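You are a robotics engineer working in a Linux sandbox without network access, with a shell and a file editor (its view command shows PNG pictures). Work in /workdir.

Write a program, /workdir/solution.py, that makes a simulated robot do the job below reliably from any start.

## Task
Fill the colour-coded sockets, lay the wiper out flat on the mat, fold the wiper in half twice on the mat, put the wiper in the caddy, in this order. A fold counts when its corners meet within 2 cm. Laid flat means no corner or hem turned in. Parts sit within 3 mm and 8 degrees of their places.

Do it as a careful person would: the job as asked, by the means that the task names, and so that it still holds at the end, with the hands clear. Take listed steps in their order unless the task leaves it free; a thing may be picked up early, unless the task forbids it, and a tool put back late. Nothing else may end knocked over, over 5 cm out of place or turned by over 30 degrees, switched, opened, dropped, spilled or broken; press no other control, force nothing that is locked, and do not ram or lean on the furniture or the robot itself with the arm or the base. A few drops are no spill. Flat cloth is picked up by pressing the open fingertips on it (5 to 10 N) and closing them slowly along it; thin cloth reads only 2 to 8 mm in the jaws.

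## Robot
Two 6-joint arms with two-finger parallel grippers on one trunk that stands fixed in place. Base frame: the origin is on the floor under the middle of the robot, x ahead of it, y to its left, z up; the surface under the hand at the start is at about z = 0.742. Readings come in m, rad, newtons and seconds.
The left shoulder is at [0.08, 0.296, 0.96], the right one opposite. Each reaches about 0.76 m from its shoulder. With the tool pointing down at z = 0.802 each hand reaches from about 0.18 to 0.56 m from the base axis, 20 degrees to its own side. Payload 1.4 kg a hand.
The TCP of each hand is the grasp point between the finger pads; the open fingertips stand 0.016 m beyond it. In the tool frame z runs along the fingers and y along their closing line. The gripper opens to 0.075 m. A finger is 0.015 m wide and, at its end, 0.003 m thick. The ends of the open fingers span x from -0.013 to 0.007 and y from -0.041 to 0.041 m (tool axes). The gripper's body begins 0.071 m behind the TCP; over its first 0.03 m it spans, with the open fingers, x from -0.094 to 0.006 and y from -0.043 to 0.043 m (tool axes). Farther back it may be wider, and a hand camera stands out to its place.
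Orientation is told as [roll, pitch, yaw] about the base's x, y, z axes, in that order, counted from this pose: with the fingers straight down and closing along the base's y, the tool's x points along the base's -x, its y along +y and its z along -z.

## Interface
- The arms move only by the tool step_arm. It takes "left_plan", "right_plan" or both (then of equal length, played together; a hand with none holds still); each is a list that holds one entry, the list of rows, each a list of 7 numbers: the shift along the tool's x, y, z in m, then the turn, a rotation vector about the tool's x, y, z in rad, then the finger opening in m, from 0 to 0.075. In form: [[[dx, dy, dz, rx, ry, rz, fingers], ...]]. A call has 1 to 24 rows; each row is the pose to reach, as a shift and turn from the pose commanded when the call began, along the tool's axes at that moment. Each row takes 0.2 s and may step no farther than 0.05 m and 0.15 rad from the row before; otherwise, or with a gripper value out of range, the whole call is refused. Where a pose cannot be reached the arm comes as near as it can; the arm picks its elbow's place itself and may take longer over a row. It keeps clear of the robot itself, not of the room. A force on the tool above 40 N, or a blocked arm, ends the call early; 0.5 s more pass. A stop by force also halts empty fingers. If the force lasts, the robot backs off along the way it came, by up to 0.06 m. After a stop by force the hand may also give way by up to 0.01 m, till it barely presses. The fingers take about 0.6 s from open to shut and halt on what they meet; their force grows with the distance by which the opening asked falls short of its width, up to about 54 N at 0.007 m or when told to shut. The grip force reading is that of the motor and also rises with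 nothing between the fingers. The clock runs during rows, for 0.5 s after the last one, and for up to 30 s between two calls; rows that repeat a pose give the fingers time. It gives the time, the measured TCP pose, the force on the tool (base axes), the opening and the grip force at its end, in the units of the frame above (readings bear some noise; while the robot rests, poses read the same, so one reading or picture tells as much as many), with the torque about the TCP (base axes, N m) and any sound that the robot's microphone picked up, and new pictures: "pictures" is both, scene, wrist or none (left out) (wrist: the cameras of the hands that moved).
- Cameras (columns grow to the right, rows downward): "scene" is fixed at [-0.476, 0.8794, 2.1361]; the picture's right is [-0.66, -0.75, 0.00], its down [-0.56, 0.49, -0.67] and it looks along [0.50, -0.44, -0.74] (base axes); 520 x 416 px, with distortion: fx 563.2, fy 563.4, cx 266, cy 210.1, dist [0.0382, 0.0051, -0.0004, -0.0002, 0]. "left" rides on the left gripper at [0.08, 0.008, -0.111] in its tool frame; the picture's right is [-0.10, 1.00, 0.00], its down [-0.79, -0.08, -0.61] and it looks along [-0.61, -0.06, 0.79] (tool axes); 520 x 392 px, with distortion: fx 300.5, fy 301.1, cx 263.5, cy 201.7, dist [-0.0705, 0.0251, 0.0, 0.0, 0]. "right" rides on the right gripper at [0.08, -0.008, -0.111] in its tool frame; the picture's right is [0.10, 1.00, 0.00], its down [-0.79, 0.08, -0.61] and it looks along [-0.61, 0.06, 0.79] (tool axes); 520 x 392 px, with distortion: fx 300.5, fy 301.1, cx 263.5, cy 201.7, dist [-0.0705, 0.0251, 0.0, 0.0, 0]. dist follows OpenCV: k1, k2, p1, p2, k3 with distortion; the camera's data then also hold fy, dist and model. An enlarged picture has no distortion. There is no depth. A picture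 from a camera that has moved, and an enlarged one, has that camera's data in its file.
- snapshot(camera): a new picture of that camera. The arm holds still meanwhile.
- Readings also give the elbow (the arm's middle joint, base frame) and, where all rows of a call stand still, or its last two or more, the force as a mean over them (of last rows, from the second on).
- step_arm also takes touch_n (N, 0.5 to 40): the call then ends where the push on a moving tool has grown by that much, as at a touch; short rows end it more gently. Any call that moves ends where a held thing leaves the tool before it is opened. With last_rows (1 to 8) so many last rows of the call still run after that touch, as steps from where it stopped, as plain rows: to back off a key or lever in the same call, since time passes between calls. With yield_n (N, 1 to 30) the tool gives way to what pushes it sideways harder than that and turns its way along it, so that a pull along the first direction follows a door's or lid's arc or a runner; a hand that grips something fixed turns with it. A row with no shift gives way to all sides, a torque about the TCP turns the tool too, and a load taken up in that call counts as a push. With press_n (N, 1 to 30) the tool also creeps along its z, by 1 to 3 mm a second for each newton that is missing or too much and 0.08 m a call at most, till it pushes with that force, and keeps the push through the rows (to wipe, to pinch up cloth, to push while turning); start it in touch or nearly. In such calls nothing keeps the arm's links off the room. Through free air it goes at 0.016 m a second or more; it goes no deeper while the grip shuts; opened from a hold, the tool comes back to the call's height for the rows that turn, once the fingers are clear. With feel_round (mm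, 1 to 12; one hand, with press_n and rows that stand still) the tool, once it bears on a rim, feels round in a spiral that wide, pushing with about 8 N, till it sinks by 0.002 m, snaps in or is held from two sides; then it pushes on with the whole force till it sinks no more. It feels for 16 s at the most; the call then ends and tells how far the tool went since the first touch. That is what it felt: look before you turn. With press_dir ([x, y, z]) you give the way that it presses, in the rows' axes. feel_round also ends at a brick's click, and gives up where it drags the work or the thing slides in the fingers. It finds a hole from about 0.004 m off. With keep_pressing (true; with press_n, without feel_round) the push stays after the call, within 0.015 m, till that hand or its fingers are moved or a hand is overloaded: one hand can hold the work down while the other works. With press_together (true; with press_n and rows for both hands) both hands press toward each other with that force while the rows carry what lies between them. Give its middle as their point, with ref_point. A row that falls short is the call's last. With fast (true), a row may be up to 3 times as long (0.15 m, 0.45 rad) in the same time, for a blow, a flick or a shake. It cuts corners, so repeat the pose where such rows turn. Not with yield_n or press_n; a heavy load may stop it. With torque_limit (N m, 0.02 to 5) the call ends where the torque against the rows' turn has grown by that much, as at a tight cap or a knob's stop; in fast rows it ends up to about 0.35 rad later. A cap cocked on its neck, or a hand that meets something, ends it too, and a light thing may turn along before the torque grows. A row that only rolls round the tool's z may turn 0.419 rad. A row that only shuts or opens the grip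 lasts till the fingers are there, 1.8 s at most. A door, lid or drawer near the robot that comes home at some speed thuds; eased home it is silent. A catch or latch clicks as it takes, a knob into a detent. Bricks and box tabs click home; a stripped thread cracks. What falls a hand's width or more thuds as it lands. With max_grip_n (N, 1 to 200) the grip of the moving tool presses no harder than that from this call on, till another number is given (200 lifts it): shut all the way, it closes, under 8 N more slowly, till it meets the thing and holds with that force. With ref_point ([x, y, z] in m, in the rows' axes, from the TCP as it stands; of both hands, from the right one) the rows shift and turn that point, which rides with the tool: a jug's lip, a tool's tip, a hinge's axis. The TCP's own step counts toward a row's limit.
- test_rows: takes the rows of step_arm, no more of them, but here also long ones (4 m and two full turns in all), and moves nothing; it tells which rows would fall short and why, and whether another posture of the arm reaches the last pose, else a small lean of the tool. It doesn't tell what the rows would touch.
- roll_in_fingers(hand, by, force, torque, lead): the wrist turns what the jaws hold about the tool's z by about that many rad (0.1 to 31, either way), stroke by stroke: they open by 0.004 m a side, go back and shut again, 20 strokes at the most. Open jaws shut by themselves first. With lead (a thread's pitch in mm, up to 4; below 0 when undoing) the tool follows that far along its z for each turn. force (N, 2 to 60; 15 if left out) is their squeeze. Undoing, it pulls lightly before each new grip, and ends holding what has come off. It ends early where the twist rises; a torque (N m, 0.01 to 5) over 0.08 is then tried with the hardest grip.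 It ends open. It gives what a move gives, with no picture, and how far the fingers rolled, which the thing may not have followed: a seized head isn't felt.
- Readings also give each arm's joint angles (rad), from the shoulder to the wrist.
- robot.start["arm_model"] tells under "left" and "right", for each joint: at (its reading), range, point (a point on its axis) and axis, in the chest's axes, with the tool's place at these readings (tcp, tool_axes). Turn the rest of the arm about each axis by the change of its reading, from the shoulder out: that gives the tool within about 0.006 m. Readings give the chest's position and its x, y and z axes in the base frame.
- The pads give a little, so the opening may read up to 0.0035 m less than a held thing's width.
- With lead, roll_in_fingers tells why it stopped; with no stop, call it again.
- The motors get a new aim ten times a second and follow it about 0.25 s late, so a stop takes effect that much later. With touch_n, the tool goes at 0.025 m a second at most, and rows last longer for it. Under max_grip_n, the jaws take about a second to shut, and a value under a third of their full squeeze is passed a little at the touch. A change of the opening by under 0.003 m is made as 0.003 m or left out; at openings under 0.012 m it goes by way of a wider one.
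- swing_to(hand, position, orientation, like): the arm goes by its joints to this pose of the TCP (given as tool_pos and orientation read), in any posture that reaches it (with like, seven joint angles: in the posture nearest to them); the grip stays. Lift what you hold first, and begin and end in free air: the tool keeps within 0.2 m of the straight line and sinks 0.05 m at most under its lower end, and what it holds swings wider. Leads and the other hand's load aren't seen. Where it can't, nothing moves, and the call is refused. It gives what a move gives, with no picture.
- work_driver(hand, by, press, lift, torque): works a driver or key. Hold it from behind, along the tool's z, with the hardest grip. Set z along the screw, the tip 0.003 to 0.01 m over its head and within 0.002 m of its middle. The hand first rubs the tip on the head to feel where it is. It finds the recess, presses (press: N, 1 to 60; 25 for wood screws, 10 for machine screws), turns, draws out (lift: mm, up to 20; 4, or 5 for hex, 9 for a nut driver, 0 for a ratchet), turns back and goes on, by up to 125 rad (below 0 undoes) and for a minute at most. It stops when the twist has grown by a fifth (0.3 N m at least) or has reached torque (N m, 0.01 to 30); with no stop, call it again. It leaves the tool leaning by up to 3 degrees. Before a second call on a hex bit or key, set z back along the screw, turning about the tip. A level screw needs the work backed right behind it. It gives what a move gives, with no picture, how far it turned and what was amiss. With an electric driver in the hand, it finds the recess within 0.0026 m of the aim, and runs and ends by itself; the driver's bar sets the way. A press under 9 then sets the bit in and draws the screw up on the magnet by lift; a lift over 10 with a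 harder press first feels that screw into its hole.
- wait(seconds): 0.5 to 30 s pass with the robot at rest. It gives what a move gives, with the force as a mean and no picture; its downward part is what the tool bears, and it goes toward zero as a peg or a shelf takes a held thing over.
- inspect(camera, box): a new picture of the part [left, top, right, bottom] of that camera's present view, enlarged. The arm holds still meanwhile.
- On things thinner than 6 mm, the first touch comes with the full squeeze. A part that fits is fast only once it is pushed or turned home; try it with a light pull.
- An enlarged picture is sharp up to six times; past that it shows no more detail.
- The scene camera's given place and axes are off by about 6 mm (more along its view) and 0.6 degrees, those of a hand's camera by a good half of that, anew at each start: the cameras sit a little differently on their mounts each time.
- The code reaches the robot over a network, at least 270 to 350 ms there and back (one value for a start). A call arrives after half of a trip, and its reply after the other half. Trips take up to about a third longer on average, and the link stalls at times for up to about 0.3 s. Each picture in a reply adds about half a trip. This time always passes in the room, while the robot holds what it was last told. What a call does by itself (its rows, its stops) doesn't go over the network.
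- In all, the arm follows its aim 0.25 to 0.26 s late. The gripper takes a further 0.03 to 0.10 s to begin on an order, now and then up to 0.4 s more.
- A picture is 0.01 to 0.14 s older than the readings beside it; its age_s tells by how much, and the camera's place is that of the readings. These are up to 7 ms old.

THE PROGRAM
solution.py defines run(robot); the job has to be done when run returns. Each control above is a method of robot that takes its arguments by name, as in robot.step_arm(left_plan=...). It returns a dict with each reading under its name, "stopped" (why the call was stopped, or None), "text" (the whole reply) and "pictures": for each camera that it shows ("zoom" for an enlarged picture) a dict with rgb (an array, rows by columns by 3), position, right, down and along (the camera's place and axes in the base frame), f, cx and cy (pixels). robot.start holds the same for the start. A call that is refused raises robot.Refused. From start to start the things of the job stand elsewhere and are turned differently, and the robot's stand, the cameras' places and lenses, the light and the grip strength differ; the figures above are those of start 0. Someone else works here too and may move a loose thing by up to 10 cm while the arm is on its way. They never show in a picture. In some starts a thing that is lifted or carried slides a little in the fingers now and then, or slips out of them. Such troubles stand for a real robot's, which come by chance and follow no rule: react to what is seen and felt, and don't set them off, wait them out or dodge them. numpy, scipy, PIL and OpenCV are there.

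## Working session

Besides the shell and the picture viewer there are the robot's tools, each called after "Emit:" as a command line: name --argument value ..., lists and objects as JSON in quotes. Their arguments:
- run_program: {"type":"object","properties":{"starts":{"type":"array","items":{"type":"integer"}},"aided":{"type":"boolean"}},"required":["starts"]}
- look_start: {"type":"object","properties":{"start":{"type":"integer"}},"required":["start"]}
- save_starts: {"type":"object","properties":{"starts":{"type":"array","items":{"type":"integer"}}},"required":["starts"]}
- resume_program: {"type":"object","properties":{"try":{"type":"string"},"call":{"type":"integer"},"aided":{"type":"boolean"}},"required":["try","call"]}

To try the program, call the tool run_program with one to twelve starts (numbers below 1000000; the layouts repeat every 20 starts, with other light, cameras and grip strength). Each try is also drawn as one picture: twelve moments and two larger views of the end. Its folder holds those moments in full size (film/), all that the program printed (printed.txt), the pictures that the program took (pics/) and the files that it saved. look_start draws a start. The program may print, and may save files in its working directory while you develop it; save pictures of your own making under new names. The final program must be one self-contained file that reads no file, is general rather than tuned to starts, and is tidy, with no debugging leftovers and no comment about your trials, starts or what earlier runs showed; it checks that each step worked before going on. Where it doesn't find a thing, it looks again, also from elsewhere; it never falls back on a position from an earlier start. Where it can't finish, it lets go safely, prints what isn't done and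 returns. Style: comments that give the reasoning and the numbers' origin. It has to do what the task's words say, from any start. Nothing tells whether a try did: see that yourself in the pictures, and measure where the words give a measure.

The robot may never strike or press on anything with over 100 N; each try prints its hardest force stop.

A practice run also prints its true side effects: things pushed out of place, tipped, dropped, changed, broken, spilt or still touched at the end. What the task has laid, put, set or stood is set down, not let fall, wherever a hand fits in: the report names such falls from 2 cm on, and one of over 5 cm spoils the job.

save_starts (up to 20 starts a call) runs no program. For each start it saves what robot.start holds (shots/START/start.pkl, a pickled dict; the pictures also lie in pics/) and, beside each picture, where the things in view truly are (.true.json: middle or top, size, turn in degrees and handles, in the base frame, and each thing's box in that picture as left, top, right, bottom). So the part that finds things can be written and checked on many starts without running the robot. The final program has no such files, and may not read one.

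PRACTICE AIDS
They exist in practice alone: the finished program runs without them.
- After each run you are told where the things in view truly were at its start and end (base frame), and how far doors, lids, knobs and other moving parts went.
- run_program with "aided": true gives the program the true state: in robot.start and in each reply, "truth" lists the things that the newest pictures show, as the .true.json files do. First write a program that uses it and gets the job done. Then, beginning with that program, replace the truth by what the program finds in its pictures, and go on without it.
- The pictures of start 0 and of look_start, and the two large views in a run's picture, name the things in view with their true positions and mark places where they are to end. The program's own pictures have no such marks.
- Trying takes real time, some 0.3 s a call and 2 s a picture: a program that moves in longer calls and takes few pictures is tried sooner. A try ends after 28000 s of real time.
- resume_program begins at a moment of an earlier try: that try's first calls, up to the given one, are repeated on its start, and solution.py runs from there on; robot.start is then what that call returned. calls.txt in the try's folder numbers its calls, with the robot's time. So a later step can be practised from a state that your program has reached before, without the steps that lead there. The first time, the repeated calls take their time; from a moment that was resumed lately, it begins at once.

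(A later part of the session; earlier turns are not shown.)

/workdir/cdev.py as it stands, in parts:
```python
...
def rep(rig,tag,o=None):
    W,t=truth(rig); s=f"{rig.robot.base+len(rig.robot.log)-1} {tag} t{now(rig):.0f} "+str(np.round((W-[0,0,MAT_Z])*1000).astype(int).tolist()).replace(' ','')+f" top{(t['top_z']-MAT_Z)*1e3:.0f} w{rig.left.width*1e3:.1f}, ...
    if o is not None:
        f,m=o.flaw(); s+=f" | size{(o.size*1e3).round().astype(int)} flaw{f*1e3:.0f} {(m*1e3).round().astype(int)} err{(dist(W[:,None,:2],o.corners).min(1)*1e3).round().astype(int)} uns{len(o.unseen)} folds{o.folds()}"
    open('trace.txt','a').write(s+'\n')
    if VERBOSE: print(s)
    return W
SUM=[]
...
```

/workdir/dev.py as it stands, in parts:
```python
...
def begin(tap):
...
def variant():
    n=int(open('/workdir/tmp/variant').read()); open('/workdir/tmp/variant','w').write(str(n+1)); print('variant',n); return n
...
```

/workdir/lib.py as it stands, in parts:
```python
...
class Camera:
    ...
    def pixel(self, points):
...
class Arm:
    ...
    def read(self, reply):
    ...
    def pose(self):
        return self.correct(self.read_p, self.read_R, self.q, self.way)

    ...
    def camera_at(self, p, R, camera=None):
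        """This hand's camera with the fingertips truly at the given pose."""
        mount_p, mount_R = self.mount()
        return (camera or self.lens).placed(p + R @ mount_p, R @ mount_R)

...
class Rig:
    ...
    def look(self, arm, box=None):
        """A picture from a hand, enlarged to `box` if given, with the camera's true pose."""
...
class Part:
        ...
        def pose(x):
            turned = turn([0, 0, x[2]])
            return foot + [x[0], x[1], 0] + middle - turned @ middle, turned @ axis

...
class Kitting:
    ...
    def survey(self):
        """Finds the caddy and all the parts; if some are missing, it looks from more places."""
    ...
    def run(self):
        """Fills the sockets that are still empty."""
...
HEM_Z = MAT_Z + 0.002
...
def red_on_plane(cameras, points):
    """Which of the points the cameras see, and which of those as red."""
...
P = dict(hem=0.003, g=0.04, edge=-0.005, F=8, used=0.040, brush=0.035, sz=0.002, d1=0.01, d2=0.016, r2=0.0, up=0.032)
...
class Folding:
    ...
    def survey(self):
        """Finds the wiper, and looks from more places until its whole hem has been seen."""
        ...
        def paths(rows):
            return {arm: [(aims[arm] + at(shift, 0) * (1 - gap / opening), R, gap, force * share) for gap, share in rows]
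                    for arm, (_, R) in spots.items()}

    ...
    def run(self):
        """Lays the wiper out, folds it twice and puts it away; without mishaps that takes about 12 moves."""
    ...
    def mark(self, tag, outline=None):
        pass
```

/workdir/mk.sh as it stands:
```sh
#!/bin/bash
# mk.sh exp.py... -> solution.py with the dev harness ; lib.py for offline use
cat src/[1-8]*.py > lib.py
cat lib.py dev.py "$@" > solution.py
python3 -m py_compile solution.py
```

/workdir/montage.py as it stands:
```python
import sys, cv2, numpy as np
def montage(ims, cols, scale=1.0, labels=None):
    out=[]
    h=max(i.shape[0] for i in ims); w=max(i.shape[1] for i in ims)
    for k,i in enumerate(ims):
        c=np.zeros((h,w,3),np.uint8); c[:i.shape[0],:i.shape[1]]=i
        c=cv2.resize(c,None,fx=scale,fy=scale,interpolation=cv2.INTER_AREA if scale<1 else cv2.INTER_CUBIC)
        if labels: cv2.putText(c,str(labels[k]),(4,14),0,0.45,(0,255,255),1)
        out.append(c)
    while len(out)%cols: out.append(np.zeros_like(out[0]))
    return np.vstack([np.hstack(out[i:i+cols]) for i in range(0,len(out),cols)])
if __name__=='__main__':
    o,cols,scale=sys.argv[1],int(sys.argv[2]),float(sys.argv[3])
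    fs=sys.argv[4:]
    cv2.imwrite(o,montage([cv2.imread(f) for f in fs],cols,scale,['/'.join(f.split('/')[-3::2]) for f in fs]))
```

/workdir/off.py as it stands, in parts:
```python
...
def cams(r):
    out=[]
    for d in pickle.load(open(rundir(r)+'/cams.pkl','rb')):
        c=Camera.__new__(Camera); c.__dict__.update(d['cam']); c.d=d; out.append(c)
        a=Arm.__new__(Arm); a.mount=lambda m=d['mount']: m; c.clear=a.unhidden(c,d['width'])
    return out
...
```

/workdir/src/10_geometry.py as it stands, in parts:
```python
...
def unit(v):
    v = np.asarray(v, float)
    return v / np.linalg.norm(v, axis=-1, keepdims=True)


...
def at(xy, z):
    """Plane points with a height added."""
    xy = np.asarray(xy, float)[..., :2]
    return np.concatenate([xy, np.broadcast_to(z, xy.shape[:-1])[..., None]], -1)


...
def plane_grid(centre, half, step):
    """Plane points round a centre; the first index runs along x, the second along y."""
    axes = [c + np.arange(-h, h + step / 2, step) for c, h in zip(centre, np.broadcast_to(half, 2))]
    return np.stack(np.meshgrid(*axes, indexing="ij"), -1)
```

```bash
cd /workdir && cat dev.py t13.py t22.py x7.py; for s in 30 35; do echo == $s; cat runs/121_start$s/trace.txt | cut -c1-220 | head -40; done
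```

```text
# ======================= DEV =======================
import pickle, time as _time, traceback, glob, os
np.set_printoptions(linewidth=200, suppress=True, precision=4)
class Tap:
    def __init__(s, robot): s._r=robot; s.start=robot.start; s.Refused=robot.Refused; s.log=[('start',{},robot.start)]; s.truth={}; s._t(robot.start); s.base=0
    def _t(s,o):
        for t in o.get('truth',[]) or []: s.truth[t['name']+('_top' if 'top' in t else '')]=t
    def __getattr__(s,n):
        def f(**k):
            o=getattr(s._r,n)(**k); s.log.append((n,k,o)); s._t(o); return o
        return f
def _key(o): return np.r_[o['time_s']*0.01,o['left_joint angles'],o['right_joint angles']]
def checkpoint(rig,tag):
    r=rig.robot; o=r.wait(seconds=0.5); rig.robot=None
    n=r.base+len(r.log)-1
    blob=pickle.dumps((rig,r.start,r.truth,n,tag)); rig.robot=r
    f='/workdir/tmp/states/%d_%d'%(_time.time()*1000,os.getpid())
    open(f+'.pkl','wb').write(blob); np.save(f+'.npy',_key(o)); open('trace.txt','a').write(f'CP {tag} {n}\n')
def _rebind():
    import sys,types
    m=sys.modules.get(Rig.__module__)
    if m is None or getattr(m,'Rig',None) is not Rig:
        m=types.ModuleType(Rig.__module__); m.__dict__.update(globals()); sys.modules[Rig.__module__]=m
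def begin(tap):
    _rebind()
    if tap.start['time_s']<0.01:
        rig=Rig(tap); rig.tag='start'; return rig
    k=_key(tap.start); fs=sorted(glob.glob('/workdir/tmp/states/*.npy'))[::-1]
    d=[np.abs(np.load(f)-k).max() for f in fs]; f=fs[int(np.argmin(d))]
    now=tap.start; exact=min(d)<0.002
    if not exact:
        sp=tap._r.snapshot(camera='scene')['pictures']['scene']['position']
        for f in fs:
            rig,start,truth,n,tag=pickle.load(open(f[:-4]+'.pkl','rb'))
            if dist(rig.scene.p,sp)<1e-3: break
        else: raise SystemExit('no state')
        print('loose state',tag)
    rig,start,truth,n,tag=pickle.load(open(f[:-4]+'.pkl','rb'))
    tap.start=start; tap.truth={**truth,**tap.truth}; tap.base=n; rig.robot=tap; rig.tag=tag if exact else 'loose'
    for a in rig.arms:
        a.read(now); a.anchored=exact
        if not exact: a.command=a.read_p,a.read_R; a.gap=a.width
    return rig
def variant():
    n=int(open('/workdir/tmp/variant').read()); open('/workdir/tmp/variant','w').write(str(n+1)); print('variant',n); return n
def offset(rig): return rig.mat-np.array(rig.robot.truth['mat_top']['top'][:2])
def peek(rig,c=None,half=0.3):
    c=at(rig.mat+[-0.05,0],0.75) if c is None else c; p=rig.scene; u,v=p.pixel(c); w=p.f*half/((c-p.p)@p.R[:,2])
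    rig.robot.inspect(camera='scene',box=[int(max(u-w,0)),int(max(v-0.8*w,0)),int(min(u+w,520)),int(min(v+0.8*w,416))])
    t=rig.robot.truth.get('wiper')
    if t: return np.array(t['own_corners'])[:,:2]+offset(rig)
def tell(rig,tag,c=None,half=0.3):
    W=peek(rig,c,half); t=rig.robot.truth['wiper']; z=np.array(t['own_corners'])[:,2]-MAT_Z
    print(tag,np.round(np.c_[W,z]*1000).astype(int).tolist(),'top',round((t['top_z']-MAT_Z)*1000),t['lies_open'],'sides',np.round(dist(W,np.roll(W,1,0))*1000).astype(int),'gaps',[round(a.width*1000,1) for a in rig.arms])
    return W
_CAMS=[]; _look=Rig.look
def _spy(rig,arm,box=None):
    c=_look(rig,arm,box); r=rig.robot
    _CAMS.append(dict(cam=dict(c.__dict__),arm=arm.name,pose=arm.pose,width=arm.width,mount=arm.mount(),mat=rig.mat,truth=dict(r.truth),n=r.base+len(r.log)-1,note=getattr(rig,'note',''),zoom=box is not None)); return c
Rig.look=_spy
def run(robot):
    tap=Tap(robot)
    try: experiment(tap)
    except Exception: traceback.print_exc(limit=-3)
    finally: pickle.dump([(n,k,{a:b for a,b in o.items() if a!='pictures'}) for n,k,o in tap.log],open('log.pkl','wb')); pickle.dump(_CAMS,open('cams.pkl','wb'))
from off import *
from montage import montage
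r=sys.argv[1]; a,b=int(sys.argv[2]),int(sys.argv[3]); C=[c for c in cams(r) if a<=c.d['n']<=b]
if len(sys.argv)>6: C=[c for c in C if c.d['zoom']==bool(int(sys.argv[6]))]
cv2.imwrite('tmp/a.png',montage([np.ascontiguousarray(c.rgb[...,::-1]) for c in C],int(sys.argv[4]),float(sys.argv[5]),[f"{c.d['n']} w{c.d['width']*1000:.1f}" for c in C]))
from off import *
from montage import montage
# ortho composite of the last survey before call n:  RUN s:n s:n ...
run=sys.argv[1]; ims=[];lab=[]
half=float(sys.argv[2])
for a in sys.argv[3:]:
    s,n=a.split(':'); n=int(n)
    C=[c for c in cams(f'{run}_start{s}') if not c.d['zoom'] and c.d['n']<=n]
    S=[]
    for c in C[::-1]:
        if c.d['pose'][0][2]>0.9 and c.d['n']>=n-14: S.append(c)
    W=np.array(S[0].d['truth']['wiper']['own_corners'])[:,:2]+off(S[0]) if 'wiper' in S[0].d['truth'] else S[0].on_plane(np.array([[260.,120]]),MAT_Z)
    g=plane_grid(W.mean(0),half,half/200)[::-1,::-1]; P3=at(g,HEM_Z); acc=0;ws=1e-9
    for c in S:
        px=c.pixel(P3); w=((sample(c.clear,px)>0.99)*((c.p[2]-MAT_Z)/dist(P3,c.p)**3)**4)[...,None]; acc=acc+w*sample(c.rgb,px); ws=ws+w
    ims.append(np.ascontiguousarray((acc/ws).astype(np.uint8)[...,::-1])); lab.append(a)
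cv2.imwrite('tmp/a.png',montage(ims,min(len(ims),3),1.0,lab))
def experiment(tap):
    rig=begin(tap); P.update(eval(open('/workdir/tmp/vars').read())[variant()])
    pa=Folding.put_away
    def once(self,o):
        pa(self,o); o=self.survey(); self.mark('seen',o); print('local',(rig.kit.caddy.local(o.corners)*1e3).round().astype(int).tolist()); raise SystemExit('')
    Folding.put_away=once
    if P.get('side'):
        go=Folding.go
        def go2(self,paths):
            arm=rig.left
            if arm in paths and len(paths[arm][0])==3:
                rows=paths[arm]; k=[i for i,r in enumerate(rows) if rig.kit.caddy.local(r[0][:2])[1]>-.14][0]
                go(self,{arm:rows[:k]}); c=arm.pose[0]
                rig.fly({rig.right:(at(c[:2]-[.17,.17],.9),tool(.7,.2),OPEN)})
                rig.fly({rig.right:(at(c[:2]-[.12,.075],MAT_Z+.03),tool(.45,.8),OPEN)},hold=2)
                cam=rig.look(rig.right); u,v=cam.pixel(c-[0,.02,.01]); rig.look(rig.right,[u-80,v-60,u+80,v+60]); rig.withdraw([rig.right],.9); park(rig,rig.right)
                go(self,{arm:rows[k:]})
            else: go(self,paths)
        Folding.go=go2
    try: rig.fold.run()
    except SystemExit as e: print(e,*SUM)
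== 30
CP cal 42
CP wiper 152
157 seen t225 [[255,-447,-22],[357,-691,0],[666,-554,-1],[548,-302,1]] top8 w32.6,75.0 | size[334 268] flaw8 [9 1 1 1] err[9 2 5 4] uns0 folds0
CP wiper 165
172 seen t246 [[304,-385,0],[414,-637,0],[721,-500,-1],[607,-245,1]] top2 w32.6,74.8 | size[334 273] flaw4 [4 3 1 3] err[6 1 6 4] uns0 folds0
CP wiper 180
187 seen t268 [[309,-280,2],[434,-526,0],[731,-374,-1],[607,-125,1]] top2 w32.6,74.8 | size[333 274] flaw5 [5 2 1 3] err[5 2 6 3] uns0 folds0
CP wiper 195
203 seen t293 [[325,-15,2],[312,-291,2],[645,-306,1],[660,-29,1]] top4 w32.6,75.0 | size[332 275] flaw5 [5 3 2 4] err[3 0 3 3] uns0 folds0
CP wiper 216
227 seen t345 [[457,-29,1],[433,-306,1],[458,-298,1],[465,-19,1]] top23 w39.9,75.0 | size[165 278] flaw8 [1 8 9 4] err[12 24  6  1] uns0 folds1
CP wiper 236
243 seen t372 [[324,-37,1],[598,-86,1],[591,-60,1],[315,-28,1]] top25 w39.9,75.0 | size[165 279] flaw10 [ 3 10  9  4] err[12 23  6  2] uns0 folds1
CP wiper 251
258 seen t391 [[319,-44,1],[595,-76,1],[587,-50,1],[310,-37,1]] top25 w39.9,75.0 | size[165 278] flaw12 [3 9 8 3] err[13 25  5  2] uns0 folds1
CP wiper 269
277 seen t424 [[327,-47,10],[595,-75,1],[573,-33,1],[320,-39,4]] top21 w39.8,74.5 | size[169 271] flaw17 [ 7  5 18  6] err[14 41 15  3] uns0 folds1
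CP wiper 288
296 seen t457 [[322,-47,12],[588,-78,1],[567,-36,1],[316,-41,3]] top22 w39.9,75.0 | size[170 268] flaw17 [ 7  6 19  5] err[13 39 17  4] uns0 folds1
304 pinched t471 [[342,-55,13],[581,-78,1],[550,-25,1],[343,-48,7]] top22 w3.5,4.1
308 mid[[565.0, -62.0], [568.0, -213.0]] t475 [[430,-56,92],[580,-76,1],[547,-24,1],[431,-50,87]] top100 w3.5,4.1
310 down t480 [[521,-74,25],[580,-75,1],[545,-24,1],[522,-67,19]] top33 w3.5,4.1
313 brushed t484 [[575,-70,6],[590,-76,1],[556,-24,1],[610,-68,13]] top28 w45.1,45.4
CP wiper 315
319 seen t495 [[575,-70,6],[590,-76,1],[556,-24,1],[610,-68,13]] top28 w45.1,75.0 | size[177 152] flaw20 [ 3  5  3 14] err[40 27 72  6] uns1 folds2
CP wiper 328
332 seen t518 [[602,-171,7],[598,-184,1],[644,-142,1],[608,-203,13]] top27 w45.1,75.0 | size[176 152] flaw19 [ 5 16 14  7] err[36 28 67 10] uns0 folds2
340 flattened t534 [[605,-168,5],[600,-180,1],[644,-138,1],[610,-200,14]] top27 w45.1,34.3
348 flattened t548 [[604,-167,5],[598,-180,1],[644,-138,1],[607,-201,13]] top19 w45.1,33.7
CP wiper 349
352 seen t552 [[604,-167,5],[598,-180,1],[644,-138,1],[607,-201,13]] top19 w45.1,75.0 | size[178 153] flaw21 [ 3  5 13  9] err[37 28 71  7] uns0 folds2
CP wiper 366
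371 seen t578 [[633,-171,5],[627,-184,1],[673,-143,1],[636,-205,13]] top19 w75.0,75.0 | size[177 153] flaw21 [ 3  4 11  9] err[38 28 73  6] uns0 folds2
378 scooped t594 [[633,-179,5],[626,-191,1],[674,-150,1],[634,-213,13]] top28 w2.9,75.0
CP wiper 384
388 seen t608 [[633,-178,5],[626,-191,1],[674,-152,1],[634,-213,13]] top21 w30.0,75.0 | size[178 152] flaw20 [ 3  6 17  4] err[40 32 69 13] uns0 folds2
401 scooped t630 [[633,-186,5],[624,-198,1],[674,-158,1],[632,-221,13]] top28 w3.6,75.0
CP wiper 407
411 seen t645 [[632,-185,5],[624,-199,1],[674,-160,1],[632,-221,13]] top25 w29.5,75.0 | size[178 152] flaw20 [ 3  7 17  4] err[40 32 69 14] uns0 folds2
424 scooped t667 [[630,-211,5],[621,-225,1],[673,-189,1],[628,-247,13]] top22 w2.7,75.0
== 35
CP cal 39
CP wiper 214
223 seen t323 [[227,-318,0],[311,-572,0],[632,-465,-1],[539,-203,1]] top8 w32.8,74.9 | size[336 267] flaw4 [4 3 3 3] err[6 5 6 3] uns0 folds0
CP wiper 231
239 seen t348 [[262,-232,2],[374,-483,0],[679,-345,-1],[566,-91,1]] top2 w32.8,74.9 | size[335 273] flaw5 [4 3 3 3] err[4 3 6 2] uns0 folds0
CP wiper 247
255 seen t374 [[320,45,2],[307,-231,2],[640,-246,1],[655,32,1]] top3 w32.8,74.5 | size[332 275] flaw4 [5 3 2 5] err[3 2 4 4] uns0 folds0
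CP wiper 267
276 seen t422 [[410,56,1],[426,-221,1],[429,-235,1],[441,43,1]] top15 w40.3,74.9 | size[166 282] flaw11 [ 6  3  4 12] err[29 13  2  9] uns0 folds1
CP wiper 285
292 seen t449 [[259,2,1],[535,-2,1],[550,0,1],[274,32,1]] top15 w40.3,74.9 | size[167 283] flaw12 [ 5  1  3 12] err[29 13  2 10] uns0 folds1
CP wiper 303
311 seen t483 [[256,1,1],[530,-2,1],[540,8,2],[273,29,3]] top15 w40.0,74.9 | size[169 276] flaw14 [ 2  1  3 18] err[29 12  2 15] uns0 folds1
CP wiper 322
330 seen t517 [[253,2,1],[527,0,1],[534,14,1],[266,30,2]] top14 w39.6,74.9 | size[171 274] flaw12 [ 4  0  2 15] err[29 13  3 11] uns0 folds1
CP wiper 341
349 seen t551 [[248,0,1],[525,1,1],[525,21,1],[266,30,4]] top14 w39.6,74.9 | size[172 272] flaw18 [ 4  1  2 19] err[28 17  3 17] uns0 folds1
CP wiper 360
368 seen t584 [[249,0,1],[524,1,1],[524,21,1],[265,27,1]] top16 w40.3,74.9 | size[172 272] flaw23 [ 5  2  3 22] err[28 17  3 17] uns0 folds1
CP wiper 379
387 seen t618 [[243,0,1],[519,1,1],[518,24,1],[260,28,5]] top15 w40.0,74.9 | size[173 271] flaw19 [ 8  2  3 17] err[27 20  4 15] uns0 folds1
CP wiper 395
402 seen t638 [[255,-3,1],[531,0,1],[530,22,1],[272,25,5]] top15 w40.0,74.9 | size[173 273] flaw18 [ 6  2  2 18] err[26 19  4 15] uns0 folds1
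CP wiper 413
421 seen t672 [[250,-5,1],[528,-4,1],[525,20,1],[267,25,4]] top16 w40.0,74.9 | size[174 270] flaw17 [ 4  3  2 18] err[29 20  4 15] uns0 folds1
CP wiper 432
440 seen t705 [[249,-5,1],[527,-4,1],[522,22,1],[266,24,5]] top17 w40.0,74.5 | size[175 270] flaw18 [ 5  2  4 17] err[28 22  4 15] uns0 folds1
CP wiper 451
459 seen t739 [[249,-4,1],[526,-4,1],[521,24,1],[264,24,5]] top16 w39.6,74.9 | size[175 270] flaw18 [ 5  3  5 16] err[28 24  5 13] uns0 folds1
CP wiper 470
478 seen t772 [[247,-4,1],[524,-2,1],[509,37,1],[267,25,4]] top19 w39.6,74.5 | size[177 268] flaw19 [ 6  3  8 22] err[25 36  7 21] uns0 folds1
CP wiper 486
493 seen t793 [[259,0,1],[537,-11,1],[523,29,1],[280,27,6]] top18 w39.6,74.5 | size[177 272] flaw20 [ 8  3  7 20] err[23 36  7 19] uns0 folds1
CP wiper 504
512 seen t826 [[256,-3,1],[533,-15,1],[520,24,1],[272,28,5]] top17 w40.3,74.9 | size[178 268] flaw15 [ 6  3  7 17] err[28 35  6 15] uns0 folds1
CP wiper 523
531 seen t860 [[258,-3,1],[532,-16,1],[520,24,1],[266,27,7]] top16 w40.0,74.5 | size[178 267] flaw9 [ 8  4  6 12] err[29 35  7  9] uns0 folds1
CP wiper 542
550 seen t894 [[258,-2,1],[532,-16,1],[520,24,1],[268,24,13]] top16 w39.6,74.9 | size[178 267] flaw11 [ 6  3  6 12] err[27 38  5 11] uns0 folds1
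CP wiper 561
```

```bash
cd /workdir && cat off.py | head -40; cat > t31.py <<'E'
import pickle,sys,re,numpy as np,glob
np.set_printoptions(linewidth=220,suppress=True,precision=1)
for d in sorted(sum([glob.glob(f'runs/{r}_start*') for r in sys.argv[1:]],[])):
    try: T=[l for l in open(d+'/trace.txt') if ' seen ' in l]
    except: continue
    L=pickle.load(open(d+'/log.pkl','rb'))
    for a,b in zip(T,T[1:]):
        if 'folds0' in a and 'folds0' not in b:
            na,nb=int(a.split()[0]),int(b.split()[0]); A=np.array(eval(a.split()[3]),float); B=np.array(eval(b.split()[3]),float)
            if nb>=len(L): continue
            ws=[(n,round(L[n][2]['left_finger_gap']*1e3,1),round(L[n][2]['right_finger_gap']*1e3,1),'S' if L[n][2].get('stopped') else '') for n in range(na+1,nb) if L[n][0]=='step_arm' and L[n][2]['left_finger_gap']<.035]
            u=B[3,:2]-B[2,:2]; u/=np.linalg.norm(u); ah=np.array([u[1],-u[0]])
            e=[(B[0,:2]-B[3,:2])@ah,(B[1,:2]-B[2,:2])@ah,((B[0,:2]-B[3,:2])@u+(B[1,:2]-B[2,:2])@u)/2]
            print(d[5:],'c',A[:,:2].mean(0).round(),'err',np.round(e),' '.join(f'{l}/{r}{s}' for n,l,r,s in ws))
E
python3 t31.py 121
```

```text
import pickle,glob,sys
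from lib import *
np.set_printoptions(linewidth=200, suppress=True, precision=4)
def rundir(r): return sorted(glob.glob('runs/*'))[-1] if r=='last' else (r if r.startswith('runs') else glob.glob('runs/'+r+'*')[0])
def cams(r):
    out=[]
    for d in pickle.load(open(rundir(r)+'/cams.pkl','rb')):
        c=Camera.__new__(Camera); c.__dict__.update(d['cam']); c.d=d; out.append(c)
        a=Arm.__new__(Arm); a.mount=lambda m=d['mount']: m; c.clear=a.unhidden(c,d['width'])
    return out
def save(img,name='tmp/a.png'): cv2.imwrite(name,np.ascontiguousarray(np.clip(img,0,255).astype(np.uint8)[...,::-1]) if img.ndim==3 else np.clip(img,0,255).astype(np.uint8))
def start(s): return pickle.load(open(f'shots/{s}/start.pkl','rb'))
def off(c): return c.d['mat']-np.array(c.d['truth']['mat_top']['top'][:2])
def txy(c,name): return np.array(c.d['truth'][name]['centre'][:2])+off(c)
NAMES=['wax stick','red gauge','green gauge','tip brush','oil dropper']
def crop_fit(c,p,foot,axis,text,size=200,half=45,extra=None):
    u,v=c.pixel(foot+axis*p.height/2); k=size/(2*half)
    M=np.array([[k,0,size/2-k*u],[0,k,size/2-k*v]]); im=cv2.warpAffine(c.rgb,M,(size,size),flags=cv2.INTER_CUBIC)
    if hasattr(c,'colours'):
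        m=cv2.warpAffine(c.colours[p.colour].astype(np.uint8)*255,M,(size,size))>127; im[m^ndimage.binary_erosion(m)]=(0,255,255)
    W=p.wire(c,foot,axis)[0]
    if extra is not None: W=np.r_[W,extra]
    for q in c.pixel(W)@M[:,:2].T+M[:,2]: cv2.circle(im,(int(round(q[0])),int(round(q[1]))),0,(255,0,255),-1)
    cv2.putText(im,text,(2,12),0,0.42,(0,0,0),1); return im
def sheet(ims,cols):
    ims=ims+[ims[0]*0]*(-len(ims)%cols); save(np.vstack([np.hstack(ims[i:i+cols]) for i in range(0,len(ims),cols)]))
import lib,io
class _U(pickle.Unpickler):
    def find_class(s,m,n): return getattr(lib,n) if m=='<run_path>' else super().find_class(m,n)
def states(n=100): return [_U(open(f,'rb')).load() for f in sorted(glob.glob('tmp/states/*.pkl'))[-n:]]
121_start22 c [478. -53.] err [-8. -2.  1.] 2.0/2.0 2.0/2.0 2.0/2.0 2.0/2.0
121_start23 c [ 489. -162.] err [-9. -3.  2.] 4.7/3.7S 1.9/1.9 1.9/1.9 1.9/1.9 1.9/1.9
121_start26 c [ 450. -152.] err [-4. -2.  2.] 1.9/1.9 1.9/1.9 1.9/1.9 1.9/1.9
121_start30 c [ 486. -160.] err [ -8. -25.  -9.] 4.1/4.5S 2.0/2.2 2.0/2.2 2.0/2.2 2.0/2.2
121_start33 c [ 464. -159.] err [-8. -3.  1.] 1.9/1.9 1.9/1.9 1.9/1.9 1.9/1.9
121_start34 c [480. -56.] err [-8. -4. -1.] 2.6/2.2 2.2/2.2 2.2/2.2 2.2/2.2
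121_start35 c [ 480. -100.] err [-32.  -4.  13.] 2.5/2.2 2.5/2.2 2.5/2.2 2.5/2.2
121_start36 c [ 479. -108.] err [-9. -2.  1.] 4.6/4.6S 1.9/1.9 1.9/1.9 1.9/1.9 1.9/1.9
121_start38 c [512. -52.] err [-6. -3.  0.] 1.8/1.8 1.8/1.8 1.8/1.8 1.8/1.8
121_start39 c [ 454. -104.] err [-6. -3.  1.] 1.9/2.1 1.9/2.1 1.9/2.1 1.9/2.1
121_start58 c [517. -50.] err [-8. -2.  2.] 1.9/1.9 1.9/1.9 1.9/1.9 1.9/1.9
```

```bash
cd /workdir && python3 t22.py 121 0.22 30:227 35:276 34:260 30:203 35:255 22:230 2>&1 | tail -3; grep -n "seen" runs/121_start34/trace.txt | cut -c1-150 | head; python3 - <<'E'
import pickle,numpy as np
np.set_printoptions(linewidth=220,suppress=True,precision=3)
for s,a,b in ((30,203,216),(35,255,267)):
    L=pickle.load(open(f'/workdir/runs/121_start{s}/log.pkl','rb'))
    for n in range(a,b):
        nm,k,o=L[n]
        if nm=='step_arm': print(s,n,len(list(k.values())[0][0]),o['time_s'],o['left_finger_gap'],o['right_finger_gap'],o['left_ft_force'],o['right_ft_force'],o['left_tool_pos'],o['right_tool_pos'],o['stopped'])
E
```

```text
3:192 seen t286 [[293,-260,0],[351,-520,0],[681,-448,-1],[616,-178,1]] top8 w32.9,75.1 | size[336 269] flaw4 [5 3 3 3] err[4 2 3 2] uns0 folds0
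5:207 seen t306 [[288,-242,0],[369,-505,0],[687,-407,-1],[608,-141,1]] top2 w32.9,75.1 | size[335 274] flaw5 [5 3 2 3] err[4 1 3 0] uns0 folds0
7:222 seen t328 [[282,-189,2],[386,-444,0],[695,-317,-1],[591,-59,1]] top2 w32.9,75.1 | size[334 275] flaw4 [5 3 2 4] err[3 1 4 1] uns0 folds0
9:238 seen t353 [[320,89,2],[307,-186,2],[638,-202,1],[654,76,1]] top3 w32.9,74.7 | size[333 276] flaw4 [5 3 2 6] err[2 1 2 1] uns0 folds0
11:259 seen t400 [[450,78,1],[425,-196,1],[429,-197,3],[458,79,2]] top11 w40.3,75.1 | size[168 277] flaw4 [3 5 2 5] err[7 3 2 1] uns0 folds1
13:275 seen t427 [[280,72,1],[552,25,1],[553,30,3],[280,80,2]] top10 w40.3,75.1 | size[169 278] flaw4 [4 2 3 1] err[6 5 1 2] uns0 folds1
15:290 seen t447 [[267,57,1],[543,48,1],[544,53,3],[266,64,2]] top11 w40.3,75.1 | size[169 278] flaw4 [5 2 2 3] err[6 5 1 1] uns0 folds1
17:309 seen t480 [[265,58,1],[534,49,1],[534,54,3],[263,62,3]] top11 w40.0,74.4 | size[169 273] flaw4 [6 3 3 4] err[7 5 1 3] uns0 folds1
23:332 seen t517 [[512,57,21],[530,46,1],[523,58,2],[525,57,18]] top27 w44.4,75.1 | size[170 141] flaw10 [ 5 13  4  6] err[22 13 11  9] uns0 folds2
25:343 seen t536 [[547,-67,20],[537,-84,1],[548,-77,2],[548,-80,18]] top27 w44.4,75.1 | size[169 141] flaw14 [ 5 18  5  6] err[14 11  4  1] uns0 folds
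30 204 15 297.7 0.0396 0.04 [-5.1, 2.7, -0.3] [-1.3, 0.9, -0.5] [0.4847, -0.0391, 0.8187] [0.469, -0.2749, 0.8155] None
30 207 3 300.1 0.0396 0.04 [-3.6, 3.2, 1.3] [-0.8, 0.0, 0.2] [0.4857, -0.0401, 0.776] [0.4703, -0.2754, 0.7724] None
30 208 5 301.9 0.0396 0.04 [-2.2, 1.4, 7.3] [-0.7, -0.5, 9.0] [0.4844, -0.0389, 0.7604] [0.4678, -0.2756, 0.7575] None
30 209 13 312.2 0.0041 0.0045 [1.2, -0.1, 0.1] [0.3, -0.3, -0.3] [0.4881, -0.0432, 0.7635] [0.4715, -0.2728, 0.7594] stopped in row 9 (right hand): the held thing left the tool; the commanded pose is now the measured one
30 210 5 314.4 0.002 0.0022 [0.6, -0.2, 6.8] [-0.2, 0.6, 7.8] [0.4861, -0.0422, 0.7606] [0.4702, -0.2747, 0.7572] None
30 211 2 315.6 0.002 0.0022 [-2.0, 1.1, 2.4] [0.1, 0.7, 1.5] [0.4862, -0.0427, 0.762] [0.4702, -0.2736, 0.7583] None
30 212 24 321.4 0.002 0.0022 [2.0, -0.7, 1.1] [2.0, 0.2, -0.4] [0.4391, -0.0378, 0.8889] [0.424, -0.2729, 0.884] None
30 213 16 325.4 0.002 0.0022 [-0.9, 0.2, 1.6] [0.6, 0.2, 2.0] [0.3059, -0.0349, 0.7655] [0.2894, -0.2684, 0.759] None
30 214 4 327.4 0.0399 0.0402 [0.3, -0.1, -0.5] [0.1, 0.8, -0.1] [0.3034, -0.0321, 0.7646] [0.2871, -0.2686, 0.7592] None
30 215 4 329.1 0.0399 0.0402 [-0.6, 0.3, -1.3] [0.4, -0.1, -1.1] [0.3011, -0.0261, 0.811] [0.2846, -0.2684, 0.8088] None
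35 256 15 379.4 0.0396 0.0396 [-1.4, 1.1, -1.0] [-0.4, -0.4, 0.5] [0.4766, 0.0215, 0.8154] [0.4618, -0.2247, 0.8137] None
35 259 3 381.9 0.0396 0.0396 [-0.7, 0.8, 0.4] [-2.3, 0.6, 1.3] [0.4791, 0.0193, 0.774] [0.4636, -0.2256, 0.772] None
35 260 5 383.8 0.0396 0.0396 [0.0, 0.1, 7.0] [-0.2, -0.2, 8.4] [0.4759, 0.0219, 0.7582] [0.4611, -0.2255, 0.7573] None
35 261 13 393.3 0.0025 0.0022 [-0.7, -0.1, 6.9] [-0.9, 0.8, 6.6] [0.4771, 0.0202, 0.7577] [0.4618, -0.2256, 0.7572] None
35 262 2 394.8 0.0025 0.0022 [-2.1, 2.0, 0.9] [-0.4, 0.2, 0.6] [0.4788, 0.0203, 0.7589] [0.4619, -0.2245, 0.7583] None
35 263 24 400.5 0.0025 0.0022 [2.2, -1.1, 0.8] [0.5, 0.8, 0.6] [0.4183, 0.0226, 0.8881] [0.4024, -0.2248, 0.8887] None
35 264 16 404.7 0.0025 0.0022 [0.7, 0.4, 1.1] [-1.6, 0.4, -0.2] [0.283, 0.0255, 0.7631] [0.2645, -0.2181, 0.7609] None
35 265 4 406.6 0.0403 0.0403 [0.2, 0.1, 0.2] [0.0, 1.0, 0.3] [0.2822, 0.0264, 0.7628] [0.2639, -0.2182, 0.7609] None
35 266 4 408.4 0.0403 0.0403 [-0.3, 0.5, -0.3] [1.8, 0.3, -0.8] [0.2815, 0.0265, 0.8099] [0.2632, -0.2183, 0.811] None
```

View /workdir/tmp/a.png

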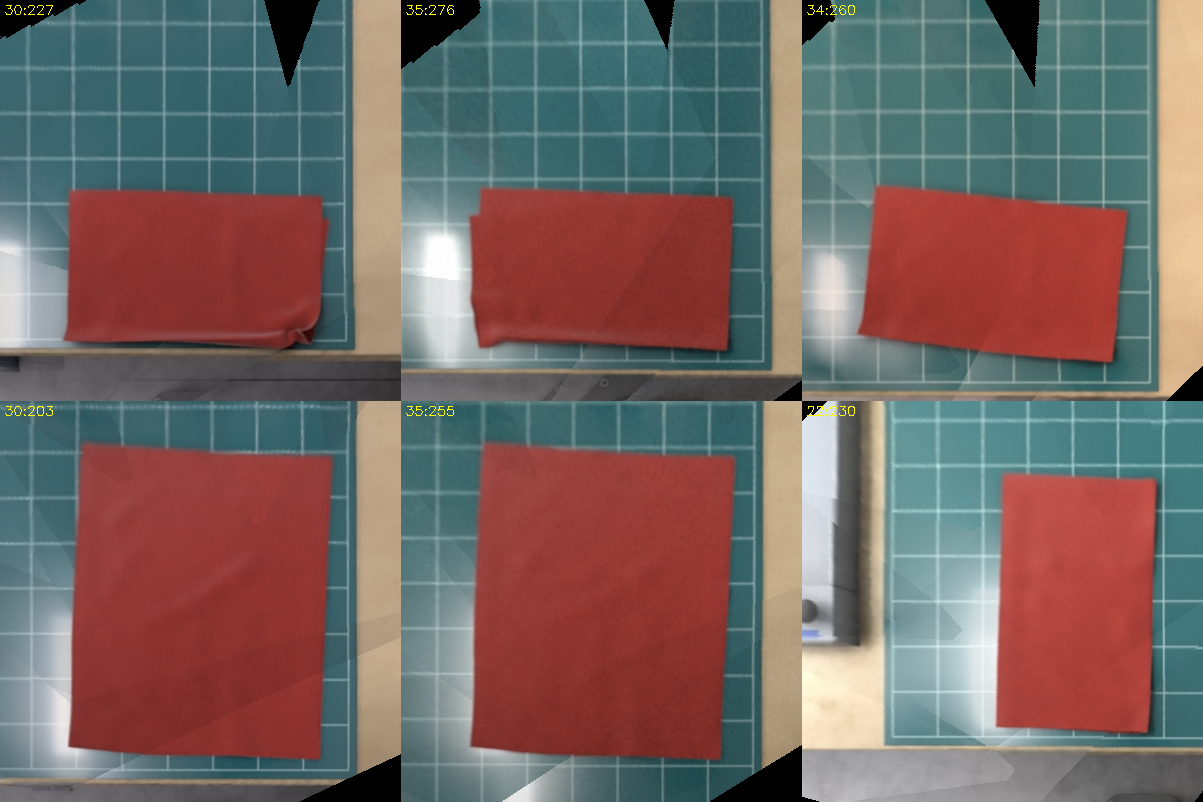

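```bash
cd /workdir && cat > x10.py <<'E'
def experiment(tap):
    rig=begin(tap); P.update(eval(open('/workdir/tmp/vars').read())[variant()])
    pin=Folding.pinch; ff=Folding.fold_first
    def zoom():
        for a in rig.arms:
            c=a.camera_at(*a.pose); u,v=c.pixel(a.pose[0]); rig.look(a,[u-100,v-60,u+100,v+90])
    def pinch(self,*a,**k):
        pin(self,*a,**k); rep(rig,'pinched')
        if P.get('pics'): zoom()
    go=Folding.go
    def go2(self,paths):
        n=len(list(paths.values())[0])
        if n>30 and P.get('pics'):
            go(self,{a:p[:17] for a,p in paths.items()}); rep(rig,'hang'); zoom()
            go(self,{a:p[17:] for a,p in paths.items()}); rep(rig,'down'); zoom()
        else: go(self,paths)
    def once(self,o):
        ff(self,o); o=self.survey(); self.mark('seen',o); raise SystemExit('')
    Folding.fold_first=once; Folding.pinch=pinch; Folding.go=go2
    try: rig.fold.run()
    except SystemExit as e: print(e,*SUM)
E
echo "[dict(pics=1)]*9" > tmp/vars; echo 0 > tmp/variant; ./mk.sh cdev.py x10.py; ls runs | tail -13; head -3 runs/121_start30/calls.txt
```

```text
120_start11
121_start22
121_start23
121_start26
121_start27
121_start30
121_start33
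121_start34
121_start35
121_start36
121_start38
121_start39
121_start58
1 2.5 s step_arm
2 3.5 s swing_to
3 4.6 s swing_to
```

Emit:
resume_program --try "121_start30" --call 195 --aided true

```text
start 30: the program ran to its end; ended at 353 s after 39 calls; force stops 0; side effects: none; picture: runs/122_start30/film.png
truly, at the start (base frame, m): oil dropper middle [0.346, 0.283, 0.782], turned 48.0 degrees; tip brush middle [0.376, 0.43, 0.776], turned 112.0 degrees; green gauge middle [0.365, 0.346, 0.773], turned -150.0 degrees; red gauge middle [0.318, 0.193, 0.773], turned -92.0 degrees; wax stick middle [0.323, 0.389, 0.771], turned -105.0 degrees; wiper middle [0.448, -0.496, 0.741], its own corners [[0.249, -0.444, 0.72], [0.351, -0.688, 0.742], [0.66, -0.551, 0.741], [0.542, -0.299, 0.743]], 99% lying open; mat top [0.52, -0.12, 0.742], turned -90.0 degrees; caddy top [0.588, 0.225, 0.744], turned -90.0 degrees; caddy middle [0.56, 0.225, 0.752], turned -90.0 degrees
truly, at the end (base frame, m): oil dropper middle [0.427, 0.305, 0.786], turned 76.0 degrees; tip brush middle [0.428, 0.264, 0.78], turned 132.0 degrees; green gauge middle [0.428, 0.224, 0.776], turned -164.0 degrees; red gauge middle [0.428, 0.184, 0.776], turned -63.0 degrees; wax stick middle [0.427, 0.145, 0.774], turned -111.0 degrees; wiper middle [0.373, -0.154, 0.743], its own corners [[0.456, -0.018, 0.743], [0.446, -0.296, 0.743], [0.448, -0.297, 0.745], [0.462, -0.018, 0.744]], 52% lying open; mat top [0.52, -0.12, 0.742], turned -90.0 degrees; caddy top [0.588, 0.225, 0.744], turned -90.0 degrees; caddy middle [0.56, 0.225, 0.752], turned -90.0 degrees
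truly, parts that move: spares box lid flap turns from 90 (shut) to 0 (open) degrees: 0 at the start, 0 to 0 on the way, 0 at the end
variant 0
203 seen t293 [[325,-15,2],[312,-291,2],[645,-306,1],[660,-29,1]] top4 w32.6,75.0 | size[332 275] flaw5 [5 2 2 3] err[3 1 4 3] uns0 folds0
211 pinched t318 [[340,-14,2],[325,-291,2],[631,-306,1],[643,-27,1]] top16 w2.2,2.2
215 hang t324 [[516,-27,6],[497,-298,8],[513,-302,9],[521,-24,7]] top177 w2.2,2.2
220 down t333 [[461,-21,1],[452,-299,1],[454,-300,3],[468,-21,2]] top18 w2.2,2.2
234 seen t352 [[462,-21,1],[452,-299,1],[454,-300,3],[468,-21,2]] top9 w40.2,75.0 | size[169 277] flaw3 [2 2 2 3] err[6 2 2 1] uns0 folds1
 F4 S6
```

Emit:
resume_program --try "121_start35" --call 247 --aided true

```text
start 35: the program ran to its end; ended at 435 s after 42 calls; force stops 0; side effects: none; picture: runs/123_start35/film.png
truly, at the start (base frame, m): oil dropper middle [0.399, 0.428, 0.782], turned 24.0 degrees; tip brush middle [0.332, 0.428, 0.776], turned -46.0 degrees; green gauge middle [0.31, 0.304, 0.773], turned -88.0 degrees; red gauge middle [0.305, 0.19, 0.773], turned -80.0 degrees; wax stick middle [0.262, 0.303, 0.771], turned 6.0 degrees; wiper middle [0.42, -0.393, 0.742], its own corners [[0.221, -0.321, 0.742], [0.305, -0.575, 0.742], [0.626, -0.468, 0.741], [0.533, -0.206, 0.743]], 99% lying open; mat top [0.47, -0.07, 0.742], turned -90.0 degrees; caddy top [0.538, 0.275, 0.744], turned -90.0 degrees; caddy middle [0.51, 0.275, 0.752], turned -90.0 degrees
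truly, at the end (base frame, m): oil dropper middle [0.378, 0.354, 0.786], turned 51.0 degrees; tip brush middle [0.378, 0.314, 0.78], turned -14.0 degrees; green gauge middle [0.377, 0.275, 0.776], turned -111.0 degrees; wax stick middle [0.378, 0.194, 0.774], turned 25.0 degrees; wiper middle [0.341, -0.095, 0.744], its own corners [[0.397, 0.053, 0.743], [0.422, -0.225, 0.743], [0.423, -0.241, 0.743], [0.436, 0.038, 0.743]], 53% lying open; mat top [0.47, -0.07, 0.742], turned -90.0 degrees; caddy top [0.538, 0.275, 0.744], turned -90.0 degrees; caddy middle [0.51, 0.275, 0.752], turned -90.0 degrees
variant 1
255 seen t374 [[320,45,2],[307,-231,2],[640,-246,1],[655,32,1]] top3 w32.8,74.5 | size[332 275] flaw4 [5 2 2 5] err[3 1 3 4] uns0 folds0
264 pinched t396 [[361,58,2],[316,-216,2],[624,-246,1],[640,33,1]] top15 w2.2,2.2
268 hang t402 [[484,46,23],[476,-229,8],[482,-241,9],[490,37,2]] top178 w2.2,2.2
273 down t411 [[403,56,1],[428,-222,1],[428,-238,1],[442,41,1]] top18 w2.2,2.2
289 seen t434 [[403,56,1],[428,-222,1],[429,-238,1],[442,41,1]] top18 w40.0,74.9 | size[166 280] flaw9 [ 1  2  3 10] err[38 15  1  7] uns0 folds1
 F3 S42
```

```bash
cd /workdir && python3 - <<'E'
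from off import *
from montage import montage
C=[c for r in ('122_start30','123_start35') for c in cams(r) if c.d['zoom']]
cv2.imwrite('tmp/a.png',montage([np.ascontiguousarray(c.rgb[...,::-1]) for c in C],4,0.6,[f"{c.d['n']} {c.d['arm']}" for c in C]))
L=pickle.load(open('runs/123_start35/log.pkl','rb'))
for n,(nm,k,o) in enumerate(L[8:20]):
    if nm=='step_arm': print(n+8,len(list(k.values())[0][0]),o['time_s'],o['left_finger_gap'],o['right_finger_gap'],o['left_ft_force'],o['right_ft_force'],o['left_tool_pos'],o['right_tool_pos'],o['stopped'])
E
```

```text
9 15 379.4 0.0396 0.0396 [-1.9, 0.8, 0.0] [-0.3, -0.2, 0.6] [0.4776, 0.0212, 0.8154] [0.4629, -0.2251, 0.8147] None
12 3 381.9 0.0396 0.0396 [0.8, 0.0, -0.3] [-0.5, 0.6, -0.5] [0.4791, 0.0198, 0.774] [0.4649, -0.2249, 0.7719] None
13 5 383.8 0.0396 0.0396 [-0.6, 0.3, 8.6] [0.2, 0.4, 7.6] [0.4753, 0.0206, 0.7578] [0.4604, -0.2258, 0.7575] None
14 13 388.1 0.0022 0.0047 [3.1, -0.4, 1.2] [0.4, -0.3, 0.1] [0.4802, 0.0186, 0.7596] [0.4622, -0.2234, 0.7588] stopped in row 9 (right hand): the held thing left the tool; the commanded pose is now the measured one
15 5 394.8 0.0022 0.0022 [-1.1, -0.1, 8.7] [-1.2, 0.1, 7.2] [0.4775, 0.0196, 0.7573] [0.4608, -0.2252, 0.7571] None
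16 2 396.1 0.0022 0.0022 [1.0, -0.9, 1.8] [-0.4, 0.6, 1.1] [0.4777, 0.019, 0.7592] [0.4611, -0.2241, 0.7581] None
```

View /workdir/tmp/a.png

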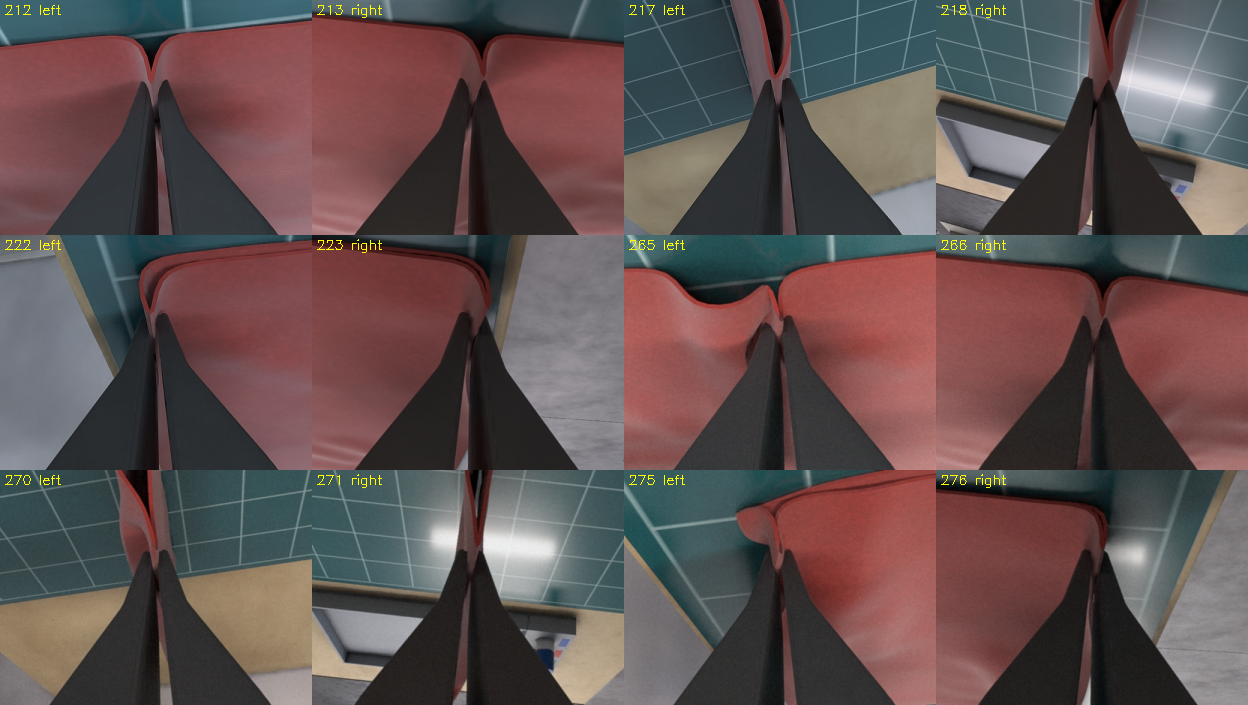

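```bash
cd /workdir && cat src/10_geometry.py | sed -n 1,164p | grep -n "^def \|^class \|    def \|^[A-Z_]* = " ; python3 - <<'E'
from off import *
for r in ('122_start30','123_start35'):
  for c in [c for c in cams(r) if c.d['zoom']][:2]:
    p,R=c.d['pose']; ah=unit(R[:2,1]); out=unit(R[:2,0])
    steps=plane_grid([0,0.025],[0.04,0.02],0.001)
    seen,red=red_on_plane([c],at(p[:2]+steps@[ah,out],HEM_Z))
    print(c.d['arm'],seen.mean(1)[::4].round(1)); print((red.mean(1)*40+5)[::4].round())
E
```

```text
14:MAT_Z = 0.742                       # the work surface, as given
15:TABLE_Z = MAT_Z - 0.002             # the mat is 2 mm thick
16:OPEN = 0.075                        # the widest opening of the fingers
17:TIP = np.array([0.0, 0.0, 0.016])   # the fingertips in the tool frame; all poses below are theirs
18:DOWN = np.diag([-1.0, 1.0, -1.0])   # the tool's axes at roll = pitch = yaw = 0
19:UP = np.array([0.0, 0.0, 1.0])
22:class Unfinished(Exception):
26:def turn(rotvec):
30:def rotvec(matrix):
34:def unit(v):
39:def dist(a, b):
43:def wrap(value, period=2 * np.pi):
47:def heading(angle):
51:def angle_of(v):
55:def across(v):
60:def turned(v, angle):
65:def at(xy, z):
71:def orthonormal(matrix):
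76:def tool(yaw, tilt=0.0, roll=0.0):
81:def between(a, b, share):
86:class Camera:
89:    def __init__(self, picture):
98:    def placed(self, p, R):
103:    def nudged(self, step):
107:    def pixel(self, points):
118:    def ray(self, pixels):
123:    def on_plane(self, pixels, z):
127:    def inside(self, pixels, margin=2):
131:    def sample(self, image, points):
136:def sample(image, pixels):
145:def smooth(image, sigma):
149:def disc(radius):
153:def opened(mask, radius):
157:def grown(mask, radius):
161:def plane_grid(centre, half, step):
left [0.6 0.8 0.9 0.9 0.9 0.9 0.9 0.9 0.8 0.8 0.8 0.8 0.8 0.8 0.8 0.7 0.7 0.7 0.7 0.7 0.7]
[24. 25. 25. 25. 25. 25. 25. 25. 25.  8. 11.  7. 24. 24. 24. 24. 24. 24. 24. 24. 25.]
right [0.7 0.7 0.7 0.8 0.8 0.8 0.8 0.8 0.8 0.8 0.8 0.8 0.9 0.9 0.9 0.9 0.9 1.  1.  0.8 0.6]
[28. 27. 27. 27. 27. 27. 27. 27. 27. 24. 11. 14. 27. 27. 27. 27. 27. 27. 27. 27. 27.]
left [0.7 0.9 1.  1.  0.9 0.9 0.9 0.9 0.9 0.8 0.8 0.8 0.8 0.8 0.8 0.8 0.8 0.8 0.7 0.7 0.7]
[31. 31. 20. 12.  9. 13. 12. 13. 16. 16. 10. 21. 25. 25. 26. 26. 26. 26. 27. 27. 27.]
right [0.8 0.8 0.8 0.8 0.8 0.9 0.9 0.9 0.9 0.8 0.8 0.9 0.9 1.  1.  1.  1.  1.  1.  1.  0.7]
[27. 27. 27. 27. 27. 27. 27. 27. 27. 21. 12. 11. 25. 26. 25. 25. 25. 25. 25. 24. 24.]
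```

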